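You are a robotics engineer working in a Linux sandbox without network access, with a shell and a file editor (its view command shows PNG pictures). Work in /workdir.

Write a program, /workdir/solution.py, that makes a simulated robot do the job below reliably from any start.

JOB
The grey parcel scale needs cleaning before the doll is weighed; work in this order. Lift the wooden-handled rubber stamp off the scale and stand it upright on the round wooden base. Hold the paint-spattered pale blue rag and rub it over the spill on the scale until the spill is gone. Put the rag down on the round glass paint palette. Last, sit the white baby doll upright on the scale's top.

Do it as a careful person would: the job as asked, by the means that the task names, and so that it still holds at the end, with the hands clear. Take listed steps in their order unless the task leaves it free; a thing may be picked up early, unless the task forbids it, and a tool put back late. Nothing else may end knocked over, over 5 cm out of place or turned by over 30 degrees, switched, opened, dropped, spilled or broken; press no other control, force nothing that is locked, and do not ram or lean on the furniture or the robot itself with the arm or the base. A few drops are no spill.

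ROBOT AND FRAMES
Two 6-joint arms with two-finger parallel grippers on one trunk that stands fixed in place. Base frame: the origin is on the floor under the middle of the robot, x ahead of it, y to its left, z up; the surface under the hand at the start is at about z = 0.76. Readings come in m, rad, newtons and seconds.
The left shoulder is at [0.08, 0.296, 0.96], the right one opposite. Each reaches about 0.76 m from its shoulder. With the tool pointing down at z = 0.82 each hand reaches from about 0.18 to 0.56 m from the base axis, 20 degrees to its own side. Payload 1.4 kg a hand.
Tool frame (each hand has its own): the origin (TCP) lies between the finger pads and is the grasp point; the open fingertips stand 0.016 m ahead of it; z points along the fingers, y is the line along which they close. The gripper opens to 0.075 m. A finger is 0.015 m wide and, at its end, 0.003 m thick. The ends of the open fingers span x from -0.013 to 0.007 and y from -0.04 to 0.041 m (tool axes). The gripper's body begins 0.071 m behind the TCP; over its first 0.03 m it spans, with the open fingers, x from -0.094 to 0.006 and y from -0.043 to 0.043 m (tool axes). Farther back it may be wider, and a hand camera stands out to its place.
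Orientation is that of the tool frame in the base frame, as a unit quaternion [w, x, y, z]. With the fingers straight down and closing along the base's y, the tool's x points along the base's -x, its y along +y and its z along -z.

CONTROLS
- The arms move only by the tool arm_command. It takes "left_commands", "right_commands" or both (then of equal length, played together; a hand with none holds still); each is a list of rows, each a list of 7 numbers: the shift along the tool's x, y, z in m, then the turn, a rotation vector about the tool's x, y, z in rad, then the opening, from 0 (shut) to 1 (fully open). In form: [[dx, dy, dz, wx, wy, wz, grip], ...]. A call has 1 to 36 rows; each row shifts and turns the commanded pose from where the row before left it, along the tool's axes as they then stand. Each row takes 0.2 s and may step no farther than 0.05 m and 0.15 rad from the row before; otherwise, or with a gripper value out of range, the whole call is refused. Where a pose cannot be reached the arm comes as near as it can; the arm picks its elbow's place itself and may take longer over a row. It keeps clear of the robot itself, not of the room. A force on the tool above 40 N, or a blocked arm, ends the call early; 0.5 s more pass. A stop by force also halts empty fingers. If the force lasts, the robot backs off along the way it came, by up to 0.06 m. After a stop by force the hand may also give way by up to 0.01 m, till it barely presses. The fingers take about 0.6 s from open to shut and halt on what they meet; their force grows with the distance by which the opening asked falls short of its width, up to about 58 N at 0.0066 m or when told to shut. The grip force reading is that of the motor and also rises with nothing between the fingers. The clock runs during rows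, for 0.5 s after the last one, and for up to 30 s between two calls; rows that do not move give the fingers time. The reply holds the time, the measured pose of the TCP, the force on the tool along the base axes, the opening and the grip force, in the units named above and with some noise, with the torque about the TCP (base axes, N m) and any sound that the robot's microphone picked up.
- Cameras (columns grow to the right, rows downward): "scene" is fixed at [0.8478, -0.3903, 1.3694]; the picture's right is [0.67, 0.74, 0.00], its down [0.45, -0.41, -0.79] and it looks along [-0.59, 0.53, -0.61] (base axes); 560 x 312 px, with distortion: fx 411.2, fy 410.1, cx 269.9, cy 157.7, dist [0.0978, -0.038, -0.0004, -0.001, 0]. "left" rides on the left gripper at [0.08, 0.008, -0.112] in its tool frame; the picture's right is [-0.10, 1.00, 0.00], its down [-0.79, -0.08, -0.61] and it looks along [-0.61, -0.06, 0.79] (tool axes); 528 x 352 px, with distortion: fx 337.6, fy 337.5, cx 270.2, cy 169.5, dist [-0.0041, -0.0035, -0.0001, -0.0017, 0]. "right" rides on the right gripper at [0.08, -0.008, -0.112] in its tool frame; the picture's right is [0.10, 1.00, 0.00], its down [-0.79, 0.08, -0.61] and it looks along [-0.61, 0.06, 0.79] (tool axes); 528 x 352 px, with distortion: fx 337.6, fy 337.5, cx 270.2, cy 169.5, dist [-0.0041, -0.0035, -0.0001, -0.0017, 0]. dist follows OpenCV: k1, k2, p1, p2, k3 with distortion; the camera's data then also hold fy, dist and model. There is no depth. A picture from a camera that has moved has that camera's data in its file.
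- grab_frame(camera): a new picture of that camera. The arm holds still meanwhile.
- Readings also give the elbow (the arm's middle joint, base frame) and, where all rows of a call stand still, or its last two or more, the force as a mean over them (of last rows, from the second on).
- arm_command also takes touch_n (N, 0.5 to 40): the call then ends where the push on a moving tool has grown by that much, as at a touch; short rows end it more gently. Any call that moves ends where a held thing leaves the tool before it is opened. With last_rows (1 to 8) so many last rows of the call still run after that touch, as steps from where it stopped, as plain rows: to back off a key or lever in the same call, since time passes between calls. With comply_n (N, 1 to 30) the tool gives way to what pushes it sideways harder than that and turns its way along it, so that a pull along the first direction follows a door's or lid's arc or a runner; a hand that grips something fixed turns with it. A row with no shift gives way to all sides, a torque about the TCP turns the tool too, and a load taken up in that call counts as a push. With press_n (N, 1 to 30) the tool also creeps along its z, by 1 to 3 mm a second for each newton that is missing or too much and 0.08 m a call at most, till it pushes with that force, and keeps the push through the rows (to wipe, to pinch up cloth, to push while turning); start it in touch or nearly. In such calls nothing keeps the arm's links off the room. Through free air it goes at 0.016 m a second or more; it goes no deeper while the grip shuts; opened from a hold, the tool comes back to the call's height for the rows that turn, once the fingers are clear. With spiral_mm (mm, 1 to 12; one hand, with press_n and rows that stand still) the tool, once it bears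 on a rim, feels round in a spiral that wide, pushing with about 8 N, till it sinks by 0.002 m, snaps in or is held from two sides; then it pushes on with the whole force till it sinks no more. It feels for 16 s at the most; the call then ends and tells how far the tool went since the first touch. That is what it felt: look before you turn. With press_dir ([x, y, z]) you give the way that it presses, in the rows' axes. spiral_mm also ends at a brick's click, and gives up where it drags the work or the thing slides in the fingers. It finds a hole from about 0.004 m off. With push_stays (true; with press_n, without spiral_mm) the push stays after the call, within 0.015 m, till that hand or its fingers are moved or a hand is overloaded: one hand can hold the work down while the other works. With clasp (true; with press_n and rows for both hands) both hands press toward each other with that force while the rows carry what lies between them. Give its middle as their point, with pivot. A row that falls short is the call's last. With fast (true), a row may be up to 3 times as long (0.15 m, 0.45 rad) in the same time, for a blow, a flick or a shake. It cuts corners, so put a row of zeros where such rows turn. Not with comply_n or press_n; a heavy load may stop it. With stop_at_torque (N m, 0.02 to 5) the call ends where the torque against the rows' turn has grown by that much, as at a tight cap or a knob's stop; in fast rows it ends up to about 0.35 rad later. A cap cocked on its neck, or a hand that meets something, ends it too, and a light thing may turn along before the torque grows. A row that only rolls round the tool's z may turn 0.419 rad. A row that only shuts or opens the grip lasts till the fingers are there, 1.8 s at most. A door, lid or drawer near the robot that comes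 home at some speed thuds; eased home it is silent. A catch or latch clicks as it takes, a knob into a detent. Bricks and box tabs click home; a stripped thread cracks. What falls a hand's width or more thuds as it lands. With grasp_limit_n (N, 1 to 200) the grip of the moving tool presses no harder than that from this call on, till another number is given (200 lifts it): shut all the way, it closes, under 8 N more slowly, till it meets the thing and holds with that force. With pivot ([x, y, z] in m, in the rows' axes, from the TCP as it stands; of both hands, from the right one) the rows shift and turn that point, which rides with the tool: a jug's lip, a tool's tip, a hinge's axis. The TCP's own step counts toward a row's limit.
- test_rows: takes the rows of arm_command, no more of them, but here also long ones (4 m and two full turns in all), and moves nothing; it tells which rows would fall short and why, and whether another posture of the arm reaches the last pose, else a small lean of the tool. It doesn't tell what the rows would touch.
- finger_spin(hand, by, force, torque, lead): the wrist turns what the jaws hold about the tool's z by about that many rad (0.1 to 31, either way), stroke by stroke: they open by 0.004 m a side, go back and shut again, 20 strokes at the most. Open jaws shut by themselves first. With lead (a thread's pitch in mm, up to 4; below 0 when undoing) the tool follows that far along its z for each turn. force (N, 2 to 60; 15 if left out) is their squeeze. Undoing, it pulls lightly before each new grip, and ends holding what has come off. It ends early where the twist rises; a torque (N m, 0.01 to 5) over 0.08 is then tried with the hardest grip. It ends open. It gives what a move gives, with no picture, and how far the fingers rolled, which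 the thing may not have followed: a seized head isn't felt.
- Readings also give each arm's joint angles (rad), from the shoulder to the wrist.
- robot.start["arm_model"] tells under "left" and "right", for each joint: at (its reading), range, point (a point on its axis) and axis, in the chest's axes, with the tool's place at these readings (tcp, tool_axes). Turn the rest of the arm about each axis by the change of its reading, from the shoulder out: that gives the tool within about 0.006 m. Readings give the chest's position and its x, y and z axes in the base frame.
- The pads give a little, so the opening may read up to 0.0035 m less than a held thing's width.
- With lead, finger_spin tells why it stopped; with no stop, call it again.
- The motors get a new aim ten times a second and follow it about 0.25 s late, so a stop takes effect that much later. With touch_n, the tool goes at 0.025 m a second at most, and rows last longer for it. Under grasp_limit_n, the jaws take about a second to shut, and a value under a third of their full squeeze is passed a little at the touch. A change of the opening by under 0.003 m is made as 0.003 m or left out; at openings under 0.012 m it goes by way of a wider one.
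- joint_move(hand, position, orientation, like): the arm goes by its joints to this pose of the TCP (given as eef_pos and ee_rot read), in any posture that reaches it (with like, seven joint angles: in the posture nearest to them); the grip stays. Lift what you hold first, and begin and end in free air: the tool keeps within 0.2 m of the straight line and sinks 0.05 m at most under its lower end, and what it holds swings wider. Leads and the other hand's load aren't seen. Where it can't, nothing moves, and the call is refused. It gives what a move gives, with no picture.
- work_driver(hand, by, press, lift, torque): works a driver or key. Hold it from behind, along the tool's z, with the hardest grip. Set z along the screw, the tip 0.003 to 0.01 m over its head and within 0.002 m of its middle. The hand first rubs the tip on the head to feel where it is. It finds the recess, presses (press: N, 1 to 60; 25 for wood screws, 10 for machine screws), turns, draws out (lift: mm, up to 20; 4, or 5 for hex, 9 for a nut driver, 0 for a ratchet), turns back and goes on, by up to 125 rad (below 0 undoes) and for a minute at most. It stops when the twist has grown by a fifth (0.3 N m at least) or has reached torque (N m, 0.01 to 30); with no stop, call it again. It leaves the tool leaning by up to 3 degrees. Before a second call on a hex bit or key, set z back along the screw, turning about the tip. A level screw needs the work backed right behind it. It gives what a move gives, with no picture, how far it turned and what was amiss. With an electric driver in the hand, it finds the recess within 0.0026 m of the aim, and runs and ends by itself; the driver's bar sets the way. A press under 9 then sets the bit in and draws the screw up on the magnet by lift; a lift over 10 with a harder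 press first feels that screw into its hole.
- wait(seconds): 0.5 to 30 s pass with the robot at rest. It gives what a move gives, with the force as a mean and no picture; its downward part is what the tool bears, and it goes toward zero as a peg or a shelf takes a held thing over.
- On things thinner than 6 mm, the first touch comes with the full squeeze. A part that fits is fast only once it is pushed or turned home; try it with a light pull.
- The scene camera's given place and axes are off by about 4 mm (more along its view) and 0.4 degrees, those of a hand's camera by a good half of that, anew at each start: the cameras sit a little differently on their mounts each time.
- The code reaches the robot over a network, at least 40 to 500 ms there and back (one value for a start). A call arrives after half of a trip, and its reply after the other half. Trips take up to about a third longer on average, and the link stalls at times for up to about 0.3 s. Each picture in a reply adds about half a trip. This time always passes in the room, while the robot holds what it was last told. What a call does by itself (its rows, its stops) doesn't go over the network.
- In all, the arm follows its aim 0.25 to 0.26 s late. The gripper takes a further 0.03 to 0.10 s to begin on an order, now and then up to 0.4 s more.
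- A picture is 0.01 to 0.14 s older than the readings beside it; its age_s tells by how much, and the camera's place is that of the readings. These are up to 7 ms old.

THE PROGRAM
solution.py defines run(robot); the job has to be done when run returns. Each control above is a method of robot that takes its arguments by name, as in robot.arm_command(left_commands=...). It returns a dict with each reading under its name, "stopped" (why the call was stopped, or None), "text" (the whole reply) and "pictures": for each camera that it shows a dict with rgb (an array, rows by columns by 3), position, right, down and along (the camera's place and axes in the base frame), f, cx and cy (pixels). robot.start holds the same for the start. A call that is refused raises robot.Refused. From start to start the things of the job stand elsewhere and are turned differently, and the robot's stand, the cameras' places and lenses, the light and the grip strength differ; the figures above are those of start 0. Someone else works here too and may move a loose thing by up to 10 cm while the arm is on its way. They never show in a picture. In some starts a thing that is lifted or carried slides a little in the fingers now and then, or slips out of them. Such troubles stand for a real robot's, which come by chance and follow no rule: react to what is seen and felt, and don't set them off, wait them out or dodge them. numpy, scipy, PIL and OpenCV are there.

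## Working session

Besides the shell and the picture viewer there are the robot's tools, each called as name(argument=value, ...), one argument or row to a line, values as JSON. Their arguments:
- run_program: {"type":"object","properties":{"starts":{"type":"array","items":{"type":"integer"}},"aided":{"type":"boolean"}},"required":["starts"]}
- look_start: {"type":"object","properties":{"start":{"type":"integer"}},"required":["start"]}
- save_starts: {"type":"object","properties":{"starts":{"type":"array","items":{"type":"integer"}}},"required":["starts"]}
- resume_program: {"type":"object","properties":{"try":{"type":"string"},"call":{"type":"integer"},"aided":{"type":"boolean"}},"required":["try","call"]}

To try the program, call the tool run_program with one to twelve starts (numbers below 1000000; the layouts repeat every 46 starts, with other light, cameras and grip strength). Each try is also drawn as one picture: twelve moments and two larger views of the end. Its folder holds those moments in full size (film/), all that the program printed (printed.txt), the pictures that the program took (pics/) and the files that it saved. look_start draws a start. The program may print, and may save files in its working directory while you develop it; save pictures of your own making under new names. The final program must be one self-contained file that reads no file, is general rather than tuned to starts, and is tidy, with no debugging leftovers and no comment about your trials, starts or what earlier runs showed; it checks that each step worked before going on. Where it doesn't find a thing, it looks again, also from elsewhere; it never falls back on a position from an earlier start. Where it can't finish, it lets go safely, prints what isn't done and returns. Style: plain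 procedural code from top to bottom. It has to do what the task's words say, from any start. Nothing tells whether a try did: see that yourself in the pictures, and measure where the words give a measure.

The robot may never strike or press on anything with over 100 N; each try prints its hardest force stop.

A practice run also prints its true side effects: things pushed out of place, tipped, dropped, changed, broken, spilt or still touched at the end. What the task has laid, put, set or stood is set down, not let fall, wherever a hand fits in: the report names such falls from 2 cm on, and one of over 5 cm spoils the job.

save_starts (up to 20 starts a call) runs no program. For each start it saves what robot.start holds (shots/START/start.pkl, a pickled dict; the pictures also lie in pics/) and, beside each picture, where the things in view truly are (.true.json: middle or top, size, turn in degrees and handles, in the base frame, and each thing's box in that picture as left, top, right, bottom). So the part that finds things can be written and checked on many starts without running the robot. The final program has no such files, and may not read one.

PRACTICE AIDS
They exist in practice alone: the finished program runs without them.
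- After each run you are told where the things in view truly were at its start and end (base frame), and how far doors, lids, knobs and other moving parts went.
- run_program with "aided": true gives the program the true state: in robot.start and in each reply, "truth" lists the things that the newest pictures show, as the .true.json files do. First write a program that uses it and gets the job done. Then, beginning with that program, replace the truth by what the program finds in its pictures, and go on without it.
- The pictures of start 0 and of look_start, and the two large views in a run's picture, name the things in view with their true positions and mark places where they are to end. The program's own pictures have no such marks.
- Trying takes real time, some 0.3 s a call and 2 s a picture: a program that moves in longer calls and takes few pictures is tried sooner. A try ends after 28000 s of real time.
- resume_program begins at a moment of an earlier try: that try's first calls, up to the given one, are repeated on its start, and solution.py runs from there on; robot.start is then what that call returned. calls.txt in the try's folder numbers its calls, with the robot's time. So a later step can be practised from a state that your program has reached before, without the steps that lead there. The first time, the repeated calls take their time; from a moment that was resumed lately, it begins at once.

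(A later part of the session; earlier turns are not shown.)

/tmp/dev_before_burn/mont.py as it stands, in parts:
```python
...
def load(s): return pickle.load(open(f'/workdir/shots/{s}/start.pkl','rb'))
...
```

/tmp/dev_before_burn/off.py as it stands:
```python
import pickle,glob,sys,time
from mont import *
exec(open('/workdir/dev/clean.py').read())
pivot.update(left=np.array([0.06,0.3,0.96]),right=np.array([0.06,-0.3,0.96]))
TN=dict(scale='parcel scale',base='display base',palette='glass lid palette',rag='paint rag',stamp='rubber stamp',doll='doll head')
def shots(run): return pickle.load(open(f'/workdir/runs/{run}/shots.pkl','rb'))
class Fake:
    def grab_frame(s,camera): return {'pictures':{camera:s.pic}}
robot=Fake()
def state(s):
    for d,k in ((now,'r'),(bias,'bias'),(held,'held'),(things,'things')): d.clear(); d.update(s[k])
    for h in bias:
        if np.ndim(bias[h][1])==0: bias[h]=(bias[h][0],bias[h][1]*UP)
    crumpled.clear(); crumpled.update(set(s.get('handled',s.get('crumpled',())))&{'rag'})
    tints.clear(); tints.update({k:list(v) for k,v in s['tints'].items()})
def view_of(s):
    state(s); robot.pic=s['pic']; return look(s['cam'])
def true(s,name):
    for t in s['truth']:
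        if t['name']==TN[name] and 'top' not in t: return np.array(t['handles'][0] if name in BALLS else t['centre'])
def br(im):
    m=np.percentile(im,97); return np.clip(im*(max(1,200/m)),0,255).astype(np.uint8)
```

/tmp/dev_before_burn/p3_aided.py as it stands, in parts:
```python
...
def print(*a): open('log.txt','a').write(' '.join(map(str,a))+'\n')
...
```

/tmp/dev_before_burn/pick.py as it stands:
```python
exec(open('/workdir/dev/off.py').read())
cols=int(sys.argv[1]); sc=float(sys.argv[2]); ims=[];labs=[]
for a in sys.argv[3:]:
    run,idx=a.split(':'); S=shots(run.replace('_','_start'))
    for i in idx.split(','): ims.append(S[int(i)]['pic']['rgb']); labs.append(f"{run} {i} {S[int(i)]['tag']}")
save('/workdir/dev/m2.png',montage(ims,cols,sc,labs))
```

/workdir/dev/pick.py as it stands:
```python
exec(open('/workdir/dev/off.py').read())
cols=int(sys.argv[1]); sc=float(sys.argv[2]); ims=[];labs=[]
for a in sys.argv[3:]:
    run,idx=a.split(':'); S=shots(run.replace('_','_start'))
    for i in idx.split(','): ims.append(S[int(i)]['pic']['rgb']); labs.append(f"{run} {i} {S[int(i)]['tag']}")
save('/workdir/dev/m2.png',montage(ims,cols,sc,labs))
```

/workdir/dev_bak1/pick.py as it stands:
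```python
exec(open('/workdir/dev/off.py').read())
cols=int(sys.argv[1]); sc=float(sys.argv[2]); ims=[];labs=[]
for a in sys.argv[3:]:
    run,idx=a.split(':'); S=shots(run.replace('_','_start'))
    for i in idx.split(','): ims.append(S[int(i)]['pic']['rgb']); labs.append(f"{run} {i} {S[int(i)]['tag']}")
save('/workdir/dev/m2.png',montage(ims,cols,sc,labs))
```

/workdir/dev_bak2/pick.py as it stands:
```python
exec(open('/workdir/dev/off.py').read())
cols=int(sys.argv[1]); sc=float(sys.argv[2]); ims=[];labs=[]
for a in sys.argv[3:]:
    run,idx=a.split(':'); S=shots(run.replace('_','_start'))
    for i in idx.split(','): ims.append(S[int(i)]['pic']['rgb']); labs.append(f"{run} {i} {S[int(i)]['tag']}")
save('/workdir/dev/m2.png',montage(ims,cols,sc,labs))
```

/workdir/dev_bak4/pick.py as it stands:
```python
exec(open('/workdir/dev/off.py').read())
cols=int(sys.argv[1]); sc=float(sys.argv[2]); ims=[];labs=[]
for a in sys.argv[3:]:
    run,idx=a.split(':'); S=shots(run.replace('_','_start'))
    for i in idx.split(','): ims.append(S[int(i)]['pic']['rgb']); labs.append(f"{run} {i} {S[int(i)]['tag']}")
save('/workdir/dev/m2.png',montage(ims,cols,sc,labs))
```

```bash
cd /workdir/dev; python pick.py 4 0.9 046_3146:29,30,31,32,33,34,37,38,39,40,43,45; grep -n "" ../runs/046_start3146/calls.txt | sed -n 148,170p
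```

```text
148:148 229.5 s arm_command
149:149 230.5 s arm_command
150:150 230.9 s grab_frame
151:151 233.7 s arm_command
152:152 235.3 s arm_command
153:153 236.3 s arm_command
154:154 236.7 s test_rows
155:155 239.1 s arm_command
156:156 241.4 s wait
157:157 242.7 s arm_command
158:158 245.0 s arm_command
159:159 245.3 s grab_frame
160:160 247.5 s arm_command
161:161 247.8 s grab_frame
162:162 250.6 s arm_command
163:163 250.9 s grab_frame
164:164 252.9 s arm_command
165:165 253.2 s grab_frame
166:166 254.5 s test_rows
167:167 256.1 s arm_command
168:168 256.4 s grab_frame
169:169 257.6 s test_rows
170:170 259.1 s arm_command
```

View /workdir/dev/m2.png

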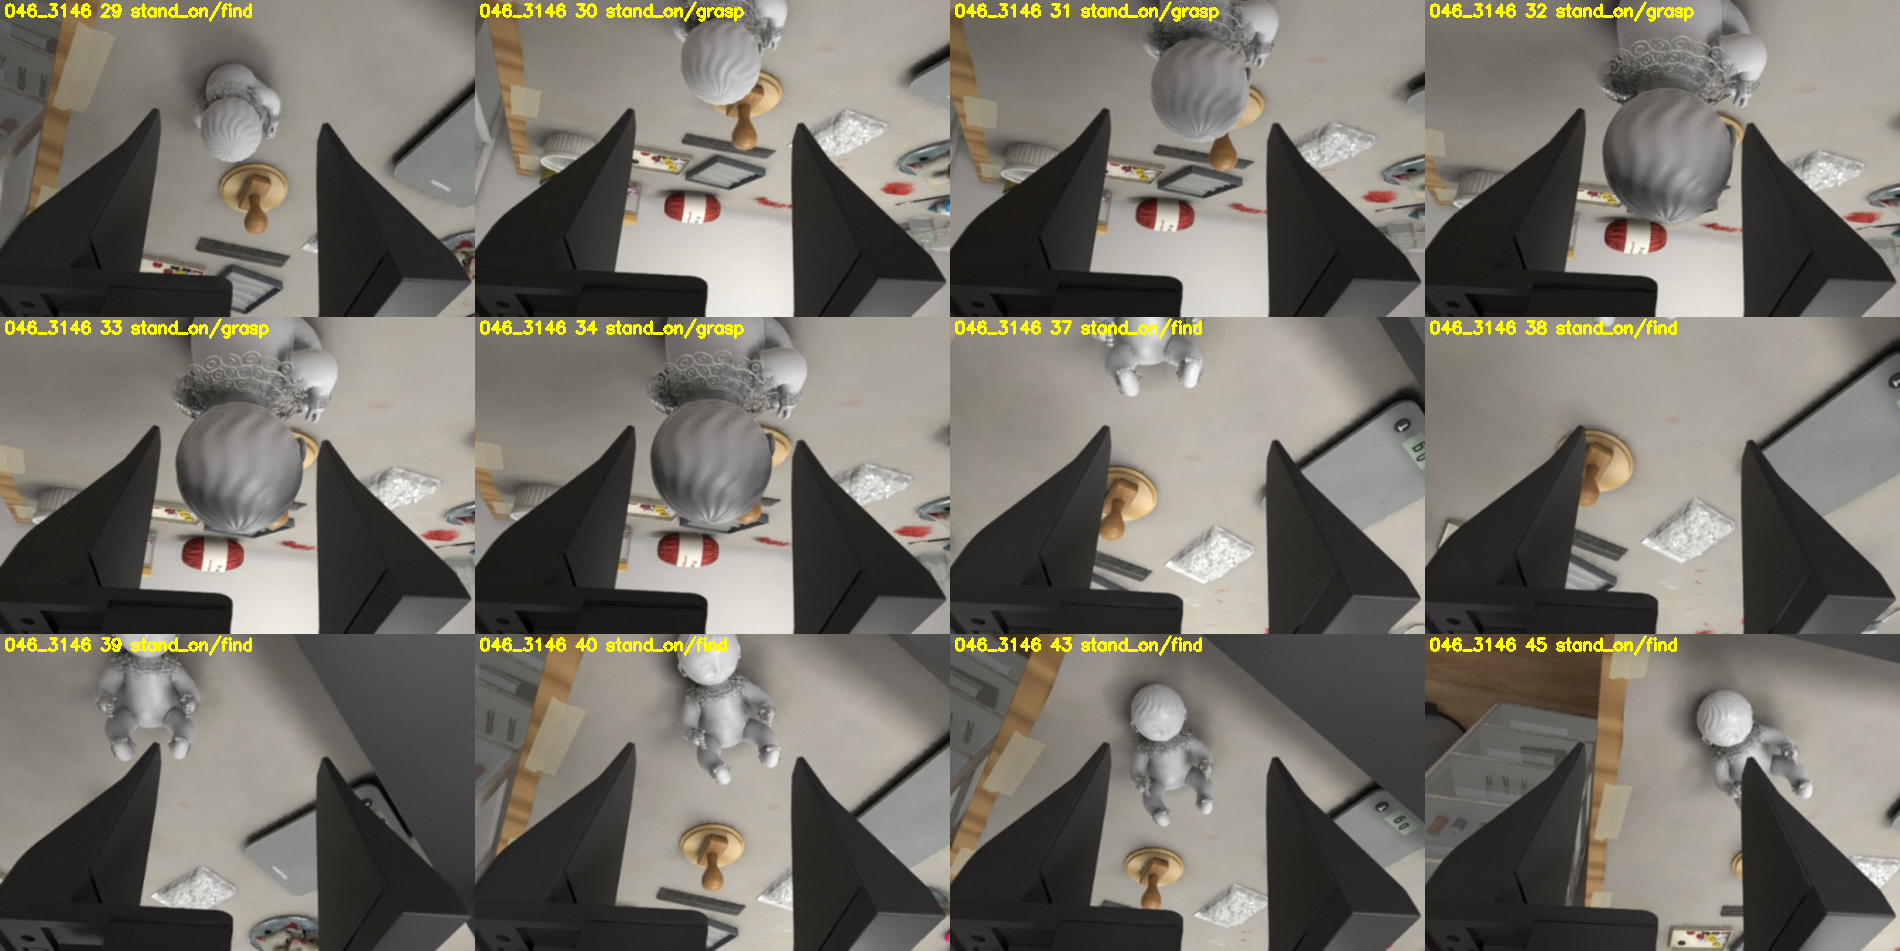

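```bash
cd /workdir/dev; for f in f_up.py t_up.py t_up2.py f_dropdata.py t_ly2.py; do echo "#### $f"; cat $f; done; ls -d /workdir/dev_bak* ; grep -l "raise_fallen" /workdir/dev_bak*/* /workdir/runs/*/solution.py 2>/dev/null | head; grep -h "left the tool" /workdir/runs/*/log.txt | cut -c1-60 | awk '{print $3,$4}' | sort | uniq -c;  grep -l "left the tool" /workdir/runs/*/log.txt
```

```text
#### f_up.py

def info(name):
    if name=='doll': b=LAST['baby doll',False]; return np.array(LAST['doll head',False]['centre']),np.array(b['centre']),b.get('tilt')
    b=LAST['rubber stamp',False]; return np.array(b['handles'][0]),np.array(b['centre']),b.get('tilt')
def job(r):
    global robot
    robot=r; now.update(r.start)
    for hand in HANDS:
        grip[hand]=1.0; pivot[hand]=np.array([0.06,0.3*(1 if hand=='left' else -1),0.96])
    view = look("scene")
    for name in ("scale", "base", "palette", "rag"): spot(view, name, np.array([0.42, 0.05, TABLE]), 0.42)
    overview.update(things)
    calibrate('left'); park('left'); calibrate('right')
    for name in BALLS:
        try: ball,body,tilt=info(name)
        except KeyError: continue
        things[name]=np.array([*(ball+(body-ball)*0.9)[:2],TABLE+STANDS[name],0]); handled.add(name); log('START',name,info(name))
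    for name,target,tol in (('stamp','base',0.025),('doll','scale',0.035)):
        if name in things and info(name)[2]>30:
            stand_on('right',name,target,tol); look('scene'); log('FINAL',name,info(name))
    clear_hands()
_run=job
#### t_up.py
exec(open('/workdir/dev/off.py').read())
import os,re
src=open('clean.py').read(); body=src[src.index('def locate('):src.index('def spot(')]
exec(body.replace("        if merit > best:","        MER.append((merit,place))\n        if merit > best:")); MER=[]
for run in sorted(glob.glob('/workdir/runs/01[34]*')):
    S=shots(os.path.basename(run)); L=open(run+'/log.txt').read().split('\n'); out=[]
    for l in L:
        m=re.search(r'spot (stamp|doll) #(\d+) right \[(.*?)\]',l)
        if not m: continue
        name,i=m.group(1),int(m.group(2)); s=S[i]
        if 'grasp' in s['tag']: continue
        p0=np.array(eval('['+m.group(3)+']'))
        v=view_of(s); handled.add(name); MER.clear(); p=locate(v,name,p0+(0.02,-0.02,0,0),0.13,False)
        up=max([m for m,q in MER if not is_toppled(name,q)],default=0); ly=max([m for m,q in MER if is_toppled(name,q)],default=0)
        out.append(f"{name[0]}{i} {up:.2f}/{ly:.2f}"+('!' if ly>up-0.05 else ''))
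    print(run[-12:],*out,sep=' | ',flush=True)
#### t_up2.py
exec(open('/workdir/dev/off.py').read())
import os,re
src=open('clean.py').read(); body=src[src.index('def locate('):src.index('def spot(')]
exec(body.replace("        if merit > best:","        MER.append((merit,place))\n        if merit > best:")); MER=[]
def info(s,name):
    T={t['name']:t for t in s['truth'] if 'top' not in t}
    if name=='doll': return np.array(T['doll head']['centre']),np.array(T['baby doll']['centre']),T['baby doll']['tilt']
    return np.array(T['rubber stamp']['handles'][0]),np.array(T['rubber stamp']['centre']),T['rubber stamp']['tilt']
for run in sorted(sum((glob.glob('/workdir/runs/'+a+'*') for a in sys.argv[2:]),[])):
    S=shots(os.path.basename(run)); L=open(run+'/log.txt').read().split('\n'); prev=None
    for l in L:
        m=re.search(r'(?:spot|MISS) ('+sys.argv[1]+r') #(\d+) (right|left)',l)
        if not m: continue
        name,i=m.group(1),int(m.group(2)); s=S[i]
        if 'grasp' in s['tag'] or name not in s['handled']: continue
        ball,bd,tilt=info(s,name); v=view_of(s); px=project(v,ball)
        if not (40<px[0]<490 and 20<px[1]<250): continue
        key=np.r_[ball,v['eye']]
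        if prev is not None and np.abs(key-prev).max()<0.015: continue
        prev=key; MER.clear(); p=locate(v,name,ball+(0.02,-0.02,0),0.13,False)
        good=lambda q: np.linalg.norm(q[:3]-ball)<0.03
        f=lambda c: '%.2f'%max([m for m,q in MER if c(q)],default=0)
        print(run[-9:],i,m.group(3),'tilt',tilt,'true',f(good),'false up',f(lambda q: not good(q) and not is_toppled(name,q)),'false lying',f(lambda q: not good(q) and is_toppled(name,q)),'' if p is None else ('OK' if good(p) else 'WRONG'), '' if p is None or not good(p) or tilt<30 else round((np.degrees(p[3]-np.arctan2(*(bd-ball)[1::-1]))+180)%360-180),flush=True)
#### f_dropdata.py

_rub=rub; _lay=lay_rag; DROPS=[]
def dropdata(hand,point):
    travel(hand,at_height(point,0.96),attitude(bearing(hand,point),0.1))
    held.pop(hand); set_grip(hand,1.0); now.update(robot.wait(seconds=1.5))
    STACK.append('heap'); p=pose(hand)[0]; things['rag']=np.append(at_height(p,0.762),0); look_at(hand,p); look_at(hand,p,back=0.07); look('scene'); STACK.pop()
    T=_true('rag'); log('DROPPED',_fmt(p),_fmt(T))
    for _ in range(3):
        axes=choose_axes(hand,'rag',[at_height(T,floor(T)+0.015),at_height(T,0.92)]); grip[hand]=0.8
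        travel(hand,at_height(T,0.88),axes); STACK.append('heapnear'); look(hand); STACK.pop()
        move(hand,at_height(T,floor(T)+0.05),axes,within=0.005); feel_down(hand,0.75,force=10); set_grip(hand,0.0,grasp_limit_n=200)
        if fills_grip(hand,'rag'): held[hand]='rag'
        move(hand,at_height(T,0.95)); log('REPICK',held,now[hand+'_opening'],now[hand+'_finger_force'])
        if hand in held: return
        let_go(hand)
def where():
    k=int(abs(robot.start['pictures']['scene']['position'][0])*1e4)%3; s=things['scale'][:3]; p=things['palette'][:3]
    return [s+(0.0,0.17,0),s+(0.02,0.02,0),(s+p)/2][k],[(s+p)/2+(-0.04,0.06,0),p+(-0.1,0.02,0),s+(0.03,0.08,0)][k]
def rub(hand,*a):
    if not DROPS: DROPS.append(1); dropdata(hand,where()[0])
    return _rub(hand,*a)
def lay_rag(hand):
    dropdata(hand,where()[1]); return _lay(hand)
#### t_ly2.py
exec(open('/workdir/dev/off.py').read())
import os
src=open('clean.py').read(); body=src[src.index('def locate('):src.index('def spot(')]
exec(body.replace("        if merit > best:","        MER.append((merit,place))\n        if merit > best:")); MER=[]
ims=[];labs=[]
def info(s,name):
    T={t['name']:t for t in s['truth'] if 'top' not in t}
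    if name=='doll': return np.array(T['doll head']['centre']),np.array(T['baby doll']['centre'])
    return np.array(T['rubber stamp']['handles'][0]),np.array(T['rubber stamp']['centre'])
for name in sys.argv[2].split(','):
  for run in sorted(glob.glob('/workdir/runs/'+sys.argv[1]+'*')):
    S=shots(os.path.basename(run))
    for i,s in enumerate(S):
        if s['tag']=='lying'+name and s['cam']=='scene':
            v=view_of(s); handled.add(name); ball,bd=info(s,name); MER.clear(); t0=time.time(); p=locate(v,name,ball+(0.03,0.03,0),0.2,False)
            a=np.arctan2(*(bd-ball)[1::-1]); im=br(s['pic']['rgb']).copy()
            mine=max([m for m,q in MER if np.linalg.norm(q[:3]-ball)<0.025],default=0); other=max([m for m,q in MER if np.linalg.norm(q[:3]-ball)>=0.025],default=0)
            print(name,run[-4:],i,None if p is None else ((1e3*(p[:3]-ball)).round().tolist(),'dir',round((np.degrees(p[3]-a)+180)%360-180)),'merit %.2f other %.2f'%(mine,other),'%.1fs'%(time.time()-t0))
            if p is not None:
                for x,f in zip(*rim(v,name,p)[::2]): cv2.circle(im,tuple(np.round(x).astype(int).tolist()),2 if f else 1,(255,0,0),-1)
                cv2.line(im,*[tuple(project(v,q).astype(int).tolist()) for q in (p[:3],p[:3]+0.08*heading(p[3]))],(0,255,0),1)
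            ims.append(im[20:280,100:470]); labs.append(f'{run[-4:]} {i}')
save('/workdir/dev/m2.png',montage(ims,3,1.1,labs))
/workdir/dev_bak1
/workdir/dev_bak2
/workdir/dev_bak3
/workdir/dev_bak4
/workdir/dev_bak1/build.sh
/workdir/dev_bak2/build.sh
/workdir/dev_bak3/build.sh
/workdir/dev_bak3/d_job.py
/workdir/dev_bak4/build.sh
/workdir/runs/010_start1/solution.py
/workdir/runs/010_start14/solution.py
/workdir/runs/011_start460008/solution.py
/workdir/runs/011_start46006/solution.py
/workdir/runs/011_start4604/solution.py
      1 left doll
      2 left rag
      7 right doll
/workdir/runs/013_start470/log.txt
/workdir/runs/019_start2307/log.txt
/workdir/runs/021_start2303/log.txt
/workdir/runs/024_start2350/log.txt
/workdir/runs/024_start2353/log.txt
/workdir/runs/024_start2360/log.txt
/workdir/runs/027_start2445/log.txt
/workdir/runs/027_start2447/log.txt
/workdir/runs/046_start3146/log.txt
```

```bash
cd /workdir; for f in $(grep -l "left the tool" runs/*/log.txt); do echo "== $f"; grep -E "left the tool|FAULT|DROP" $f | cut -c1-60,150-230; done; ls runs | grep -E "^0(1[0-9]|2[0-9])" | cut -c1-3 | uniq -c | tr '\n' ' '; diff <(cat dev_bak3/a_head.py dev_bak3/c_vision.py dev_bak3/d_job.py) <(cat dev_bak4/a_head.py dev_bak4/c_vision.py dev_bak4/d_job.py) | grep '^<' | cut -c3- | head -230
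```

```text
== runs/013_start470/log.txt
 268.6   STOP right doll None ['stopped in row 4 (right hand295, 0.9] 0.0
== runs/019_start2307/log.txt
 226.0 STOP right doll None ['stopped in row 18 (right hand)86, 0.901] 0.0275
== runs/021_start2303/log.txt
 263.7   STOP left doll None ['stopped in row 12 (left hand)6, 0.898] 0.0
== runs/024_start2350/log.txt
  65.2   DROP stamp (array([0.412, 0.034, 0.839]), array([0.
 153.6   STOP right doll None ['stopped in row 5 (right hand088, 0.905] 0.0
 197.3   STOP right doll None ['stopped in row 5 (right hand19, 0.884] 0.075
 199.6   DROP doll (array([0.27 , 0.006, 0.822]), array([ 0.
== runs/024_start2353/log.txt
  64.6   DROP stamp (array([ 0.543, -0.09 ,  0.821]), array(
 167.1   DROP doll (array([ 0.457, -0.163,  0.793]), array([
 207.5   STOP right doll None ['stopped in row 10 (right han.169, 0.864] 0.0
== runs/024_start2360/log.txt
  54.4   DROP stamp (array([0.435, 0.034, 0.821]), array([0.
 132.1   STOP right doll None ['stopped in row 5 (right hand046, 0.902] 0.0
 137.4   DROP doll (array([ 0.259, -0.093,  0.86 ]), array([
== runs/027_start2445/log.txt
 145.4  STOP left rag None ['stopped in row 5 (left hand): t0.845] 0.0
== runs/027_start2447/log.txt
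 186.0  STOP left rag None ['stopped in row 4 (left hand): t0.964] 0.0
== runs/046_start3146/log.txt
 241.4    STOP right doll None ['stopped in row 5 (right han.085, 0.907] 0.0
      2 010      10 011       6 012      10 013      12 014       6 015       1 016       1 017       1 018       1 019       1 020       1 021       1 022       1 023       6 024       5 025       6 026       8 027       6 028      12 029 A thing's place is (x, y, z, yaw): that of its top, or of the stamp's knob or the doll's head;
if one of these two has toppled, yaw is the heading from there to the rest of it.
from scipy.ndimage import gaussian_filter1d
OTHER = {"left": "right", "right": "left"}
handled = set()     # things that the fingers have been at, so that they may lie crumpled or toppled
    focal, centre = np.array([picture["f"], picture.get("fy", picture["f"])]), np.array([picture["cx"], picture["cy"]])
    lens = np.array([[focal[0], 0, centre[0]], [0, focal[1], centre[1]], [0, 0, 1]]), np.array(picture.get("dist", [0.0] * 5))
    rgb = cv2.undistort(picture["rgb"].astype(np.float32), *lens)
    inside = cv2.undistort(np.ones(rgb.shape[:2], np.float32), *lens) > 0.99
def ball_outline(name, middles, eye, neck):
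    return middles[..., None, :] + normals * radius[..., None], normals, normals @ neck < NECKS[name]
        return ball_outline(name, place[:3], eye, heading(place[3]) if is_toppled(name, place) else -UP)
def body_heading(view, name, ball):
    """The heading from a toppled knob or head to the rest of the thing."""
    across, down = slopes(view["colour"], 1.5)
    shading = cv2.blur(ramp(np.sqrt((across ** 2 + down ** 2).sum(2)), 0.004, 0.015), (9, 9))
    angles = np.arange(72) * np.pi / 36
    rays = np.array([ball + np.outer(np.linspace(1.2, 3.2, 12) * BALLS[name], heading(angle)) for angle in angles])
    scores = sample(likeness(name, view["colour"]) * shading * view["clear"], project(view, rays)).mean(1)
    return angles[gaussian_filter1d(scores, 3, mode="wrap").argmax()]


    level = grid(at_height(middle, 0.0), half, BALLS[name] / 7)
    heights = [STANDS[name], BALLS[name] + 0.004] if name in handled else [STANDS[name]]
    for height, lift in itertools.product(heights, (-0.008, 0.0, 0.008) if view["hand"] else (0.0,)):
        cells, upright = level + (height + lift) * UP, height == STANDS[name]
        points, _, free = ball_outline(name, cells[likely], view["eye"], -UP * upright)
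        guesses += [(scores[at], np.append(cells[at], 0.0 if upright else body_heading(view, name, cells[at])))
                    for at in peaks(scores, 3, 7)]
def locate_heap(view, middle, half):
    """The place of the crumpled rag, a patch full of folds with a few red spatters; or None."""
    cells = grid(at_height(middle, TABLE + 0.025), half + 0.05, CELL)
    clear = cv2.erode(sample(view["clear"], pixels), np.ones((5, 5))) > 0.9
    folds = ramp(np.sqrt((across ** 2 + down ** 2).sum(2)), 0.004, 0.012) * clear
    red = cv2.blur(((colour[..., 2] < -0.15) & clear).astype(np.float32), (35, 35))
    scores = cv2.GaussianBlur(folds * (1 - 0.6 * glass), (0, 0), 7) * ramp(red, 0, 0.004) * ramp(red, 0.3, 0.2)
    best = peaks(scores - 0.3 * (flat(cells - middle[:3]) / half) ** 2, 1, 1)[0]
    return np.append(at_height(cells[best], TOPS["rag"]), 0.0) if scores[best] > 0.78 else None
def locate(view, name, middle, half=0.13, expected=True):
    heap = locate_heap(view, middle, half) if name == "rag" and name in handled else None
    if heap is not None:
        return heap
    best, result = GOOD[name], None
        merit = (rating(tilted(view, tilt), name, place) + 0.5 * score - 0.15 * is_toppled(name, place)
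def spot(view, name, middle=None, half=0.13, beyond=0.0):
    place = locate(view, name, things[name] if middle is None else middle, half, middle is None)
        if not spot(view, name, last if name in handled else None):
    """Whether the scene camera sees a thing away from where it was."""
    place = locate(look("scene"), name, last)
    overview[name] = place
    if flat(place - last) < limit:
    things[name] = place
    low = name == "stamp" and is_toppled(name, things[name])
    for back, tolerance in ((0.095, 0.02), (0.05, 0.006), (0.005 if low else -0.002, 0.0035)):
            seen = arrived and spot(look(hand), name, half=0.13 if back > 0.01 else 0.015)
            if not arrived or off > 0.035 or (back == 0.05 and not seen):
    handled.add(name)
    feel_down(hand, TABLE + BALLS[name])
            if spot(look(hand), target, beyond=0.03):
def plan_raise(name):
    """A hand, its axes for taking a toppled thing, and its pose for putting that down; or None.

    There the thing is to hang upright or, where no hand can tip so far, to lie a better way round."""
    ball, toward, length = things[name][:3], things[name][3], 0.8 * STANDS[name]
    rise = ball[2] - BALLS[name] - floor(ball + length * heading(toward))
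    level = np.cross(UP, heading(toward))
    hands = sorted(HANDS, key=lambda hand: flat(ball - pivot[hand]))
    ways = [(np.arccos(ramp(rise, 0, length)), 0.6), (0, 0), (0, -0.3), (0, 0.3), (0, -0.6), (0, 0.6)]
    for (tip, lean), hand, flip in itertools.product(ways, hands, (0, np.pi)):
        first = turn(-lean * level) @ attitude(toward + flip, 0.0)
        if not suits(hand, name, [(ball + shift, first) for shift in (-0.09 * first[:, 2], 0, length * UP)]):
            continue
        twist = np.angle(np.exp(1j * (toward + flip - bearing(hand, ball))))
        asides = sorted((1.9, 0.9, 0.0, -0.9, -1.9), key=lambda aside: abs(aside - twist))
        for place, aside in itertools.product((seat("scale"), ball), asides):
            goal = at_height(place, TOPS["scale"] + 0.03 + STANDS[name])
            last = turn([0, 0, bearing(hand, goal) + aside - toward - flip]) @ turn(tip * level) @ first
            if (tip or np.cos(aside + flip) > 0) and suits(hand, name, [(goal, last), (goal - 0.04 * UP, last)]):
                return hand, first, (goal, last)
    return None


def raise_fallen(name):
    """Take a toppled thing by its knob or head and stand it up.  Returns whether there was a way to try."""
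    plan = all(park(hand) for hand in HANDS) and plan_raise(name)
    if not plan:
        return False
    hand, first, (goal, last) = plan
    if grasp(hand, name, first) and move(hand, at_height(pose(hand)[0], goal[2]), step=0.01):
        carry_to(hand, goal, last, within=0.01)
    if hand in held:
        set_down(hand)
    else:
        let_go(hand)
    return park(hand)


def find_with_either(name, hand):
    """Find a thing with this hand's camera or else, from another side, with the other's."""
    return find(name, hand) or (park(hand) and find(name, OTHER[hand]) and park(OTHER[hand]))


    if not (view and spot(view, name, seat(target), 0.06)):
        return False
    return flat(things[name][:3] - seat(target)) < tolerance and not is_toppled(name, things[name])
    for _ in range(8):
        if held or not (find(target, hand) and find_with_either(name, hand)):
        if is_toppled(name, things[name]):
            if not raise_fallen(name):
                return False
            continue
        if not find("rag", hand):
        rag, lies_flat = things["rag"], "rag" not in handled
        handled.add("rag")
        if move(hand, at_height(pose(hand)[0], TRAVEL_HEIGHT), within=0.012) and hand in held:
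def look_past_rag(hand, target, beyond=0.0):
        if spot(view, target, beyond=beyond):
    rubs = 0
        if not park(hand):
        if rubs and len(points) < (8 if rubs < 5 else 80):
    view = look_at(hand, things["palette"])
    spot(view, "palette", beyond=0.03)
    return spot(view, "rag") and flat(things["rag"] - things["palette"]) < 0.045
        if not look_past_rag(hand, "palette", 0.025):
def clear_hands():
    """Put down whatever is still held, and take both hands away."""
    for hand in HANDS:
        if held.get(hand) == "rag":
            point = pose(hand)[0]
            move(hand, at_height(point, floor(point) + 0.04), step=0.02)
            let_go(hand)
        elif hand in held:
            set_down(hand)
        park(hand)
    for record in (now, held, bias, tints, things, overview, handled):
             ("stand the stamp on the wooden base", lambda: stand_on("right", "stamp", "base", 0.025) and park("right")),
             ("wipe the spill off the scale", lambda: wipe_scale("left", "right")),
             ("put the rag on the palette", lambda: lay_rag("left") and park("left")),
             ("sit the doll on the scale", lambda: stand_on("right", "doll", "scale", 0.035))]
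    try:
        while steps and steps[0][1]():
            print("Done:", steps.pop(0)[0])
    except robot.Refused as refusal:
        print("The robot refused a call:", refusal)
    clear_hands()
```

```bash
cd /workdir; for r in 013_start470 024_start2350 024_start2360; do echo "== $r"; n=$(grep -n "left the tool" runs/$r/log.txt | head -1 | cut -d: -f1); sed -n "$((n-7)),$((n+12))p" runs/$r/log.txt | cut -c1-200 | sed 's/stopped in row/row/; s/(right hand): the held thing left the tool; the commanded pose is now the measured one//; s/rubber stamp:[^b]*//' | grep -v "find\|plan_carry"; done; grep -c . runs/*/log.txt | wc -l; cat dev/f_drop2.py
```

```text
== 013_start470
 249.6   spot doll #34 right [0.326, -0.291, 0.854, -0.258] r [0.7] other None shift [-1  2  2] err None 0.7s
 252.1   spot doll #35 right [0.329, -0.29, 0.853, -0.417] r [0.59] other None shift [ 3  1 -1] err None 0.7s
 254.8   spot doll #36 right [0.332, -0.295, 0.853, -0.515] r [0.59] other 0.47 shift [ 3 -4  0] err None 0.9s
 258.0   spot doll #37 right [0.321, -0.295, 0.861, -0.271] r [0.58] other None shift [-12  -1   7] err None 0.8s
 261.1   spot doll #38 right [0.319, -0.294, 0.862, -0.462] r [0.68] other None shift [-1  1  2] err None 0.8s
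 264.2  < grasp True tcp [0.319, -0.295, 0.859] op 0.0549 26.1 Fz 0.1 
 264.2  > carry_over right scale 0.140 [-0.008, -0.002, 0.007]
 268.6   STOP right doll None ['row 4 '] [0.316, -0.295, 0.9] 0.0
 268.6  < carry_over False tcp [0.316, -0.295, 0.9] op 0.0 45.5 Fz 1.8 
 268.6  > stands_on right doll scale 0.035
 272.3    spot scale #39 right [0.288, 0.073, 0.779, 0.008] r [0.83] other 0.15 shift [0 0 0] err None 0.5s
 272.3   MISS doll #39 right  r [0] other 0.34 shift None err None 0.5s
 272.3  < stands_on False tcp [0.237, -0.015, 0.984] op 0.075 0.1 Fz -1.6
 274.6   spot scale #40 right [0.287, 0.074, 0.779, 0.01] r [0.82] other 0.16 shift [0 0 0] err None 0.5s
 278.4   spot doll #41 right [0.333, -0.293, 0.852, -0.37] r [0.71] other None shift [ 17   2 -10] err None 0.7s
== 024_start2350
 135.7   spot doll #26 right [0.221, -0.09, 0.862, -0.0] r [0.64] other None shift [0 1 1] err [5 1 2] 0.9s
 138.4   spot doll #27 right [0.229, -0.08, 0.857, -0.0] r [0.68] other None shift [ 8 10 -6] err [13 11 -3] 1.5s
 141.6   spot doll #28 right [0.22, -0.09, 0.863, -0.0] r [0.58] other 0.12 shift [-9 -9  7] err [4 1 3] 0.8s
 144.9   spot doll #29 right [0.226, -0.081, 0.858, 0.0] r [0.53] other None shift [ 6  9 -5] err [10 10 -2] 0.8s
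 144.9   MOVED baby doll [ 0.216 -0.089  0.795] -> [ 0.219 -0.092  0.795] -175.0 0
 148.2  < grasp True tcp [0.217, -0.092, 0.861] op 0.0547 27.1 Fz 1.6 baby doll:[0.219, -0.092, 0.795] tilt 0
 148.2  > carry_over right scale 0.279 [-0.007, -0.004, 0.008]
 153.6   STOP right doll None ['row 5 '] [0.251, -0.088, 0.905] 0.0
 153.6  < carry_over False tcp [0.251, -0.088, 0.905] op 0.0 25.4 Fz 1.1 baby doll:[0.249, -0.077, 0.797] tilt 6
 153.6  > stands_on right doll scale 0.035
 153.6    MOVED baby doll [ 0.249 -0.077  0.797] -> [ 0.246 -0.08   0.795] -171.0 0
 156.2    spot scale #30 right [0.333, 0.067, 0.778, 0.003] r [0.85] other 0.27 shift [0 0 0] err [ 3 -3  9] 0.4s
 156.2   MISS doll #30 right  r [0] other 0.34 shift None err None 0.6s
 156.2  < stands_on False tcp [0.265, -0.026, 0.98] op 0.0749 0.1 Fz -3.2
 158.7   spot scale #31 right [0.332, 0.068, 0.779, 0.002] r [0.86] other 0.17 shift [0 0 1] err [ 2 -2 10] 0.4s
== 024_start2360
 113.9  > grasp right doll <(3, 3)>
 116.3   spot doll #26 right [0.212, -0.106, 0.853, 0.0] r [0.69] other None shift [-1  2  0] err [-1  7 -7] 0.6s
 118.5   spot doll #27 right [0.208, -0.108, 0.857, 0.0] r [0.63] other None shift [-4 -2  4] err [-5  5 -3] 0.9s
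 120.9   spot doll #28 right [0.205, -0.109, 0.858, 0.0] r [0.85] other None shift [-3 -1  1] err [-8  4 -2] 1.3s
 123.5   spot doll #29 right [0.205, -0.107, 0.857, 0.0] r [0.84] other None shift [0 2 0] err [-8  6 -3] 1.0s
 126.1  < grasp True tcp [0.202, -0.111, 0.854] op 0.0547 27.2 Fz 0.6 baby doll:[0.211, -0.113, 0.795] tilt 0
 126.1  > carry_over right scale 0.279 [-0.011, -0.003, 0.001]
 132.1   STOP right doll None ['row 5 '] [0.271, -0.046, 0.902] 0.0
 137.4   DROP doll (array([ 0.259, -0.093,  0.86 ]), array([ 0.257, -0.093,  0.795]), 0)
 137.4  < carry_over False tcp [0.272, -0.015, 0.883] op 0.0746 0.1 Fz -0.5 baby doll:[0.257, -0.093, 0.795] tilt 0
 137.4  > stands_on right doll scale 0.035
 141.1    spot scale #31 right [0.279, 0.12, 0.777, -0.011] r [0.85] other 0.21 shift [-1  0  0] err [-1  0  8] 0.4s
 141.1   MISS doll #31 right  r [0] other 0.34 shift None err None 0.6s
 141.1  < stands_on False tcp [0.225, 0.011, 0.981] op 0.0746 0.1 Fz -3.2
 143.1   spot scale #32 right [0.279, 0.12, 0.777, -0.01] r [0.85] other 0.21 shift [0 0 0] err [-1  0  8] 0.4s
155

RNG=[None]
def info(name):
    if name=='doll': b=LAST['baby doll',False]; return np.array(LAST['doll head',False]['centre']),np.array(b['centre']),b.get('tilt')
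    b=LAST['rubber stamp',False]; return np.array(b['handles'][0]),np.array(b['centre']),b.get('tilt')
def drops(hand,name,target):
    rng=RNG[0]
    for k in range(4):
        if not (find(target,hand) and find(name,hand)): return
        lean,axes=plan_carry(hand,name,target)
        if axes is None or not grasp(hand,name,axes): let_go(hand); continue
        p=pose(hand)[0]; height=TOPS['scale']+0.022+STANDS[name]
        move(hand,[max(p[0],0.255),p[1],height],step=0.012,within=0.005)
        goal=at_height(seat(target),height); t=rng.uniform(0.3,0.8)
        if name=='stamp' and k: goal=at_height(on_scale(PAN)+(0.05,-0.2,0),height)
        start=pose(hand); mid=start[0]+t*(goal-start[0]); ax=attitude(bearing(hand,mid),lean)
        rows=rows_through(hand,path_through(hand,[(mid,ax),(mid+0.06*(goal-p)/np.linalg.norm(goal-p),ax)],0.02))
        for r in rows[-3:]: r[6]=1.0
        held.pop(hand); grip[hand]=1.0; play(hand,rows); now.update(robot.wait(seconds=1.5)); p=pose(hand)[0]; let_go(hand)
        things[name]=np.append(at_height(p,things[name][2]),0)
        STACK.append('fallen'+name); look_at(hand,p); STACK.pop()
        ball,body,tilt=info(name); log('DROP',name,k,_fmt(p),'ball',_fmt(ball),'body',_fmt(body),'tilt',tilt,'axis',_fmt((body-ball)/np.linalg.norm(body-ball)))
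        if tilt and tilt>30:
            STACK.append('lying'+name); look_at(hand,ball); look_at(hand,ball,back=0.06); look_at(hand,ball,aside=0.05); look('scene'); STACK.pop(); things.pop(name); return
def job(r):
    global robot
    robot=r; now.update(r.start); RNG[0]=np.random.default_rng(int(abs(r.start['pictures']['scene']['position'][0])*1e4))
    for hand in HANDS:
        grip[hand]=1.0; pivot[hand]=at_height(robot.start["arm_model"][hand]["point"][0], now["chest position"][2])
    prepare(); drops('right','stamp','base'); drops('right','doll','scale'); clear_hands()
_run=job
```

```bash
cd /workdir; grep -H "DROP" runs/01[0-9]_*/log.txt runs/024*/log.txt | grep -E "tilt|\)$" | sed 's/runs.//; s/.log.txt//; s/array//g; s/  */ /g' | cut -c1-170 | awk '{print}' | grep doll | head -70; for d in runs/01[6-9]* runs/02[0-3]*; do echo "== $d"; grep -E "START|FINAL|plan_raise|raise_fallen|grasp (True|False)|STOP" $d/log.txt | sed 's/array//g; s/  */ /g' | cut -c1-150 | head -14; done
```

```text
015_start2300: 121.5 DROP doll 0 [0.3, 0.058, 0.914] ball [0.188, -0.038, 0.796] body [0.244, -0.008, 0.788] tilt 84 axis [0.875, 0.469, -0.125]
015_start2302: 140.9 DROP doll 0 [0.406, 0.123, 0.927] ball [0.374, 0.079, 0.878] body [0.375, 0.081, 0.813] tilt 0 axis [0.015, 0.031, -0.999]
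015_start2302: 172.2 DROP doll 1 [0.425, 0.153, 0.949] ball [0.415, 0.126, 0.878] body [0.416, 0.127, 0.813] tilt 0 axis [0.015, 0.015, -1.0]
015_start2303: 83.2 DROP doll 0 [0.309, 0.053, 0.917] ball [0.302, 0.012, 0.878] body [0.304, 0.011, 0.813] tilt 0 axis [0.031, -0.015, -0.999]
015_start2303: 103.3 DROP doll 1 [0.306, 0.089, 0.934] ball [0.305, 0.056, 0.878] body [0.306, 0.055, 0.813] tilt 0 axis [0.015, -0.015, -1.0]
015_start2303: 124.2 DROP doll 2 [0.295, 0.086, 0.961] ball [0.449, 0.152, 0.788] body [0.411, 0.1, 0.797] tilt 98 axis [-0.584, -0.8, 0.138]
015_start2305: 85.6 DROP doll 0 [0.354, 0.102, 0.932] ball [0.364, 0.053, 0.878] body [0.364, 0.055, 0.813] tilt 0 axis [0.0, 0.031, -1.0]
015_start2305: 121.5 DROP doll 1 [0.347, 0.142, 0.939] ball [0.358, 0.086, 0.878] body [0.357, 0.088, 0.813] tilt 0 axis [-0.015, 0.031, -0.999]
015_start2305: 143.2 DROP doll 2 [0.338, 0.146, 0.961] ball [0.353, 0.268, 0.789] body [0.334, 0.207, 0.802] tilt 102 axis [-0.291, -0.936, 0.199]
015_start2307: 175.9 DROP doll 0 [0.424, -0.021, 0.918] ball [0.391, -0.178, 0.795] body [0.389, -0.114, 0.786] tilt 84 axis [-0.031, 0.99, -0.139]
015_start2310: 161.2 DROP doll 0 [0.306, -0.037, 0.915] ball [0.3, -0.061, 0.86] body [0.302, -0.061, 0.795] tilt 0 axis [0.031, 0.0, -1.0]
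015_start2310: 196.0 DROP doll 2 [0.297, 0.05, 0.93] ball [0.384, 0.137, 0.811] body [0.352, 0.081, 0.805] tilt 86 axis [-0.494, -0.865, -0.093]
024_start2346: 190.4 DROP doll (([ 0.261, -0.063, 0.875]), ([ 0.25 , -0.039, 0.816]), 23)
024_start2348: 143.2 DROP doll (([ 0.413, -0.024, 0.793]), ([ 0.35 , -0.016, 0.785]), 84)
024_start2350: 199.6 DROP doll (([0.27 , 0.006, 0.822]), ([ 0.314, -0.032, 0.793]), 64)
024_start2353: 167.1 DROP doll (([ 0.457, -0.163, 0.793]), ([ 0.432, -0.104, 0.787]), 86)
024_start2357: 208.6 DROP doll (([ 0.281, -0.003, 0.878]), ([ 0.282, -0.002, 0.813]), 0)
024_start2360: 137.4 DROP doll (([ 0.259, -0.093, 0.86 ]), ([ 0.257, -0.093, 0.795]), 0)
== runs/016_start2303
 161.2 < grasp True tcp [0.451, 0.004, 0.767] op 0.03 28.4 Fz 23.9 rubber stamp:[0.438, -0.011, 0.776] tilt 89 baby doll:[0.405, 0.118, 0.798] tilt 99
 182.9 FINAL (([ 0.401, -0.019, 0.776]), ([ 0.385, -0.033, 0.776]), 89)
== runs/017_start2307
 217.1 < grasp True tcp [0.401, -0.188, 0.792] op 0.0542 26.9 Fz 0.1 rubber stamp:[0.498, -0.117, 0.799] tilt 0 baby doll:[0.401, -0.116, 0.786] tilt 
 246.4 STOP right doll None [] [0.403, -0.185, 0.9] 0.0
 246.4 FINAL (([ 0.402, -0.256, 0.795]), ([ 0.403, -0.192, 0.786]), 84)
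== runs/018_start2303
 153.1 < grasp True tcp [0.462, -0.005, 0.782] op 0.0305 27.7 Fz 0.6 rubber stamp:[0.443, -0.017, 0.776] tilt 89 baby doll:[0.409, 0.102, 0.796] tilt 
 175.9 STOP right stamp None [] [0.461, -0.006, 0.851] 0.0
 175.9 FINAL (([ 0.46 , -0.007, 0.776]), ([ 0.44 , -0.017, 0.776]), 89)
== runs/019_start2307
 218.1 < grasp True tcp [0.393, -0.186, 0.794] op 0.0549 20.4 Fz 0.0 rubber stamp:[0.498, -0.117, 0.799] tilt 0 baby doll:[0.395, -0.118, 0.786] tilt 
 226.0 STOP right doll None ['stopped in row 18 (right hand): the held thing left the tool; the commanded pose is now the measured one'] [0.395, -0.18
 244.0 FINAL (([ 0.383, -0.182, 0.86 ]), ([ 0.385, -0.183, 0.795]), 0)
== runs/020_start2303
 152.8 < grasp True tcp [0.466, -0.007, 0.782] op 0.0305 5.9 Fz 0.8 rubber stamp:[0.444, -0.018, 0.776] tilt 89 baby doll:[0.41, 0.104, 0.796] tilt 98
 206.3 FINAL (([ 0.467, -0.006, 0.776]), ([ 0.447, -0.016, 0.776]), 89)
== runs/021_start2303
 145.6 START stamp (([ 0.464, -0.009, 0.776]), ([ 0.444, -0.018, 0.776]), 89)
 145.6 START doll (([0.449, 0.152, 0.788]), ([0.411, 0.1 , 0.797]), 98)
 151.0 > raise_fallen stamp
 151.0 > plan_raise stamp
 151.0 < plan_raise None 
 151.0 < raise_fallen None 
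 154.8 > raise_fallen stamp
 154.8 > plan_raise stamp
 154.8 < plan_raise None 
 154.8 < raise_fallen None 
 158.6 > raise_fallen stamp
 158.6 > plan_raise stamp
 158.6 < plan_raise None 
 158.6 < raise_fallen None 
== runs/022_start2302
 224.5 START stamp (([ 0.42 , -0.009, 0.776]), ([ 0.434, -0.026, 0.776]), 89)
 224.5 START doll (([0.415, 0.126, 0.878]), ([0.416, 0.127, 0.813]), 0)
 229.9 > raise_fallen stamp
 233.7 > plan_raise stamp
 233.7 < plan_raise None 
 233.7 < raise_fallen False 
 233.7 FINAL stamp (([ 0.42 , -0.009, 0.776]), ([ 0.434, -0.026, 0.776]), 89)
== runs/023_start2307
 198.8 START stamp (([ 0.498, -0.117, 0.821]), ([ 0.498, -0.117, 0.799]), 0)
 198.8 START doll (([ 0.391, -0.178, 0.795]), ([ 0.389, -0.114, 0.786]), 84)
 206.7 > raise_fallen doll
 210.3 > plan_raise doll
 210.3 < plan_raise (right,<(3, 3)>,<(3, 3)>) 
 225.8 > plan_raise doll
 225.8 < plan_raise None 
 225.8 < raise_fallen False 
 225.8 FINAL doll (([ 0.391, -0.178, 0.795]), ([ 0.389, -0.114, 0.786]), 84)
```

```bash
cd /workdir/dev; cat kin.py; cat t_kin2.py; python - <<'E'
import pickle,numpy as np
s=pickle.load(open('/workdir/shots/3146/start.pkl','rb'))
for k,v in s['arm_model']['right'].items(): print(k,np.round(v,3).tolist())
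print(s['right_joint angles'],s['chest position'])
E
cat mk_pinch.py; grep -h MOVED ../runs/0[2-4]*/log.txt | grep -E "base|palette|scale" | head
```

```text
import numpy as np
from scipy.spatial.transform import Rotation as Rot
from mont import load
def rv(v): return Rot.from_rotvec(v).as_matrix()
def fk(m,q,chest=np.array([0,0,0.96])):
    R=np.eye(3); t=np.zeros(3); pts=[];axs=[]
    for a,p,ax,qq in zip(m['at'],m['point'],m['axis'],q):
        p=np.array(p);ax=np.array(ax)
        pts.append(R@p+t+chest);axs.append(R@ax)
        n=np.linalg.norm(ax)
        if n<.5: continue
        r=rv(ax/n*(qq-a))
        t=t+R@(p-r@p);R=R@r
    return R@np.array(m['tcp'])+t+chest,R@np.array(m['tool_axes']).T,np.array(pts),np.array(axs)
def ik(m,p,R,q0=None):
    q=np.array(m['at'] if q0 is None else q0,float); lo,hi=np.array(m['range']).T
    for i in range(60):
        P,Q,pts,axs=fk(m,q)
        e=np.r_[p-P,0.2*Rot.from_matrix(R@Q.T).as_rotvec()]
        if np.linalg.norm(e)<2e-4: break
        J=np.c_[np.cross(axs,P-pts),0.2*axs].T
        dq=J.T@np.linalg.solve(J@J.T+1e-4*np.eye(6),e)
        q=np.clip(q+dq*min(1,0.4/np.abs(dq).max()),lo,hi)
    return q,np.linalg.norm(e)
def tool(yaw,lean): return rv([0,0,yaw])@rv([0,-lean,0])@np.diag([-1.,1,-1])
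if __name__=='__main__':
    m=load(0)['arm_model']['right']
    for z in (0.775,0.84,0.88,0.95,1.05,1.15):
        for lean in (-30,-20,-10,0,10,20,30,40,50):
            ok=[r for r in np.arange(0.08,0.8,0.01) if ik(m,np.array([0.06+r,-0.3,z]),tool(0,np.radians(lean)))[1]<1e-3]
            print(z,lean,(round(ok[0],2),round(ok[-1],2)) if ok else None,end=' | ')
        print()
from kin import *
m=load(0)['arm_model']['right']
def ok(r,z,R):
    best=1
    for q0 in ([0,0.8,0,1.3,1.0,1.57,0],):
        q,e=ik(m,np.array([0.06+r,-0.3,z]),R,q0); best=min(best,e)
    return best<1.5e-3
print('grasp: range of lean toward the foot (deg) at z=.785')
for r in (0.25,0.35,0.42,0.48,0.54,0.6):
    row=[]
    for phi in (0,30,60,90,120,150,180):
        h=np.radians(phi); g=[]
        for a in range(-50,51,10):
            if ok(r,0.785,tool(h,np.radians(a))) or ok(r,0.785,tool(h-np.pi,-np.radians(a))): g.append(a)
        row.append(f"{phi}:{(g[0],g[-1]) if g else None}")
    print(r,*row)
print('final: yaws feasible')
for r in (0.25,0.35,0.42,0.48,0.54,0.6):
    for a in (-55,-45,45,55):
        print(r,a,[y for y in range(0,181,15) if ok(r,0.84,tool(np.radians(y),np.radians(a)))])
at [0.898, 0.546, 0.0, 1.269, 1.322, 1.564, 0.895]
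range [[-2.583, 3.019], [-1.536, 2.059], [0.0, 0.0], [0.035, 3.054], [-1.536, 1.536], [0.035, 3.107], [-2.059, 2.059]]
point [[0.06, -0.3, -0.041], [0.072, -0.284, 0.0], [0.072, -0.284, 0.0], [0.158, -0.177, 0.226], [0.315, 0.02, 0.225], [0.34, 0.052, 0.151], [0.315, 0.021, 0.115]]
axis [[0.0, 0.0, 1.0], [-0.782, 0.623, 0.0], [0.0, 0.0, 0.0], [-0.782, 0.623, 0.0], [-0.782, 0.623, 0.0], [-0.623, -0.782, -0.004], [-0.002, 0.007, -1.0]]
import pickle,sys,numpy as np
np.set_printoptions(threshold=10000)
run,shot,body=sys.argv[1],int(sys.argv[2]),open(sys.argv[3]).read()
s=pickle.load(open(f'/workdir/runs/{run}/shots.pkl','rb'))[shot]
L=lambda a: f"np.array({np.asarray(a).tolist()})"
out="def restore(r):\n    global robot\n    robot=Spy(r); now.update(r.start); _track(r.start)\n"
out+="    pivot.update(left=np.array([0.06,0.3,0.96]),right=np.array([0.06,-0.3,0.96])); grip.update(left=1.0,right=1.0)\n"
for h,(a,b) in s['bias'].items(): out+=f"    bias['{h}']=({L(a)},{L(b)})\n"
for k,v in s['things'].items(): out+=f"    things['{k}']={L(v)}\n"
for k,v in s['tints'].items(): out+=f"    tints['{k}']=[{L(np.median(v,axis=0))}]*5\n"
open('f_res.py','w').write(out+body)
 117.4   MOVED display base [ 0.52  -0.066  0.766] -> [ 0.529 -0.075  0.766] 41.0 0
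 118.4   MOVED display base [ 0.529 -0.075  0.766] -> [ 0.515 -0.076  0.766] 31.0 0
 192.9  MOVED parcel scale [0.43  0.07  0.769] -> [0.43  0.059 0.769] -97.0 0
 208.4  MOVED parcel scale [0.43  0.059 0.769] -> [0.423 0.061 0.769] -93.0 0
 231.0 MOVED glass lid palette [0.641 0.302 0.768] -> [0.644 0.313 0.768] 85.0 0
 260.9  MOVED parcel scale [0.422 0.061 0.769] -> [0.413 0.063 0.769] -93.0 0
 305.1  MOVED parcel scale [0.411 0.063 0.769] -> [0.41  0.058 0.769] -96.0 0
 320.5  MOVED parcel scale [0.41  0.058 0.769] -> [0.401 0.06  0.769] -91.0 0
 349.0 MOVED glass lid palette [0.644 0.313 0.768] -> [0.646 0.318 0.768] 82.0 0
 380.8  MOVED parcel scale [0.401 0.059 0.769] -> [0.392 0.06  0.769] -93.0 0Traceback (most recent call last):
  File "<stdin>", line 3, in <module>
    return _wrapfunc(a, 'round', decimals=decimals, out=out)
    return _wrapit(obj, method, *args, **kwds)
    result = getattr(arr, method)(*args, **kwds)
numpy._core._exceptions._UFuncOutputCastingError: Cannot cast ufunc 'multiply' output from dtype('float64') to dtype('bool') with casting rule 'same_kind'
```

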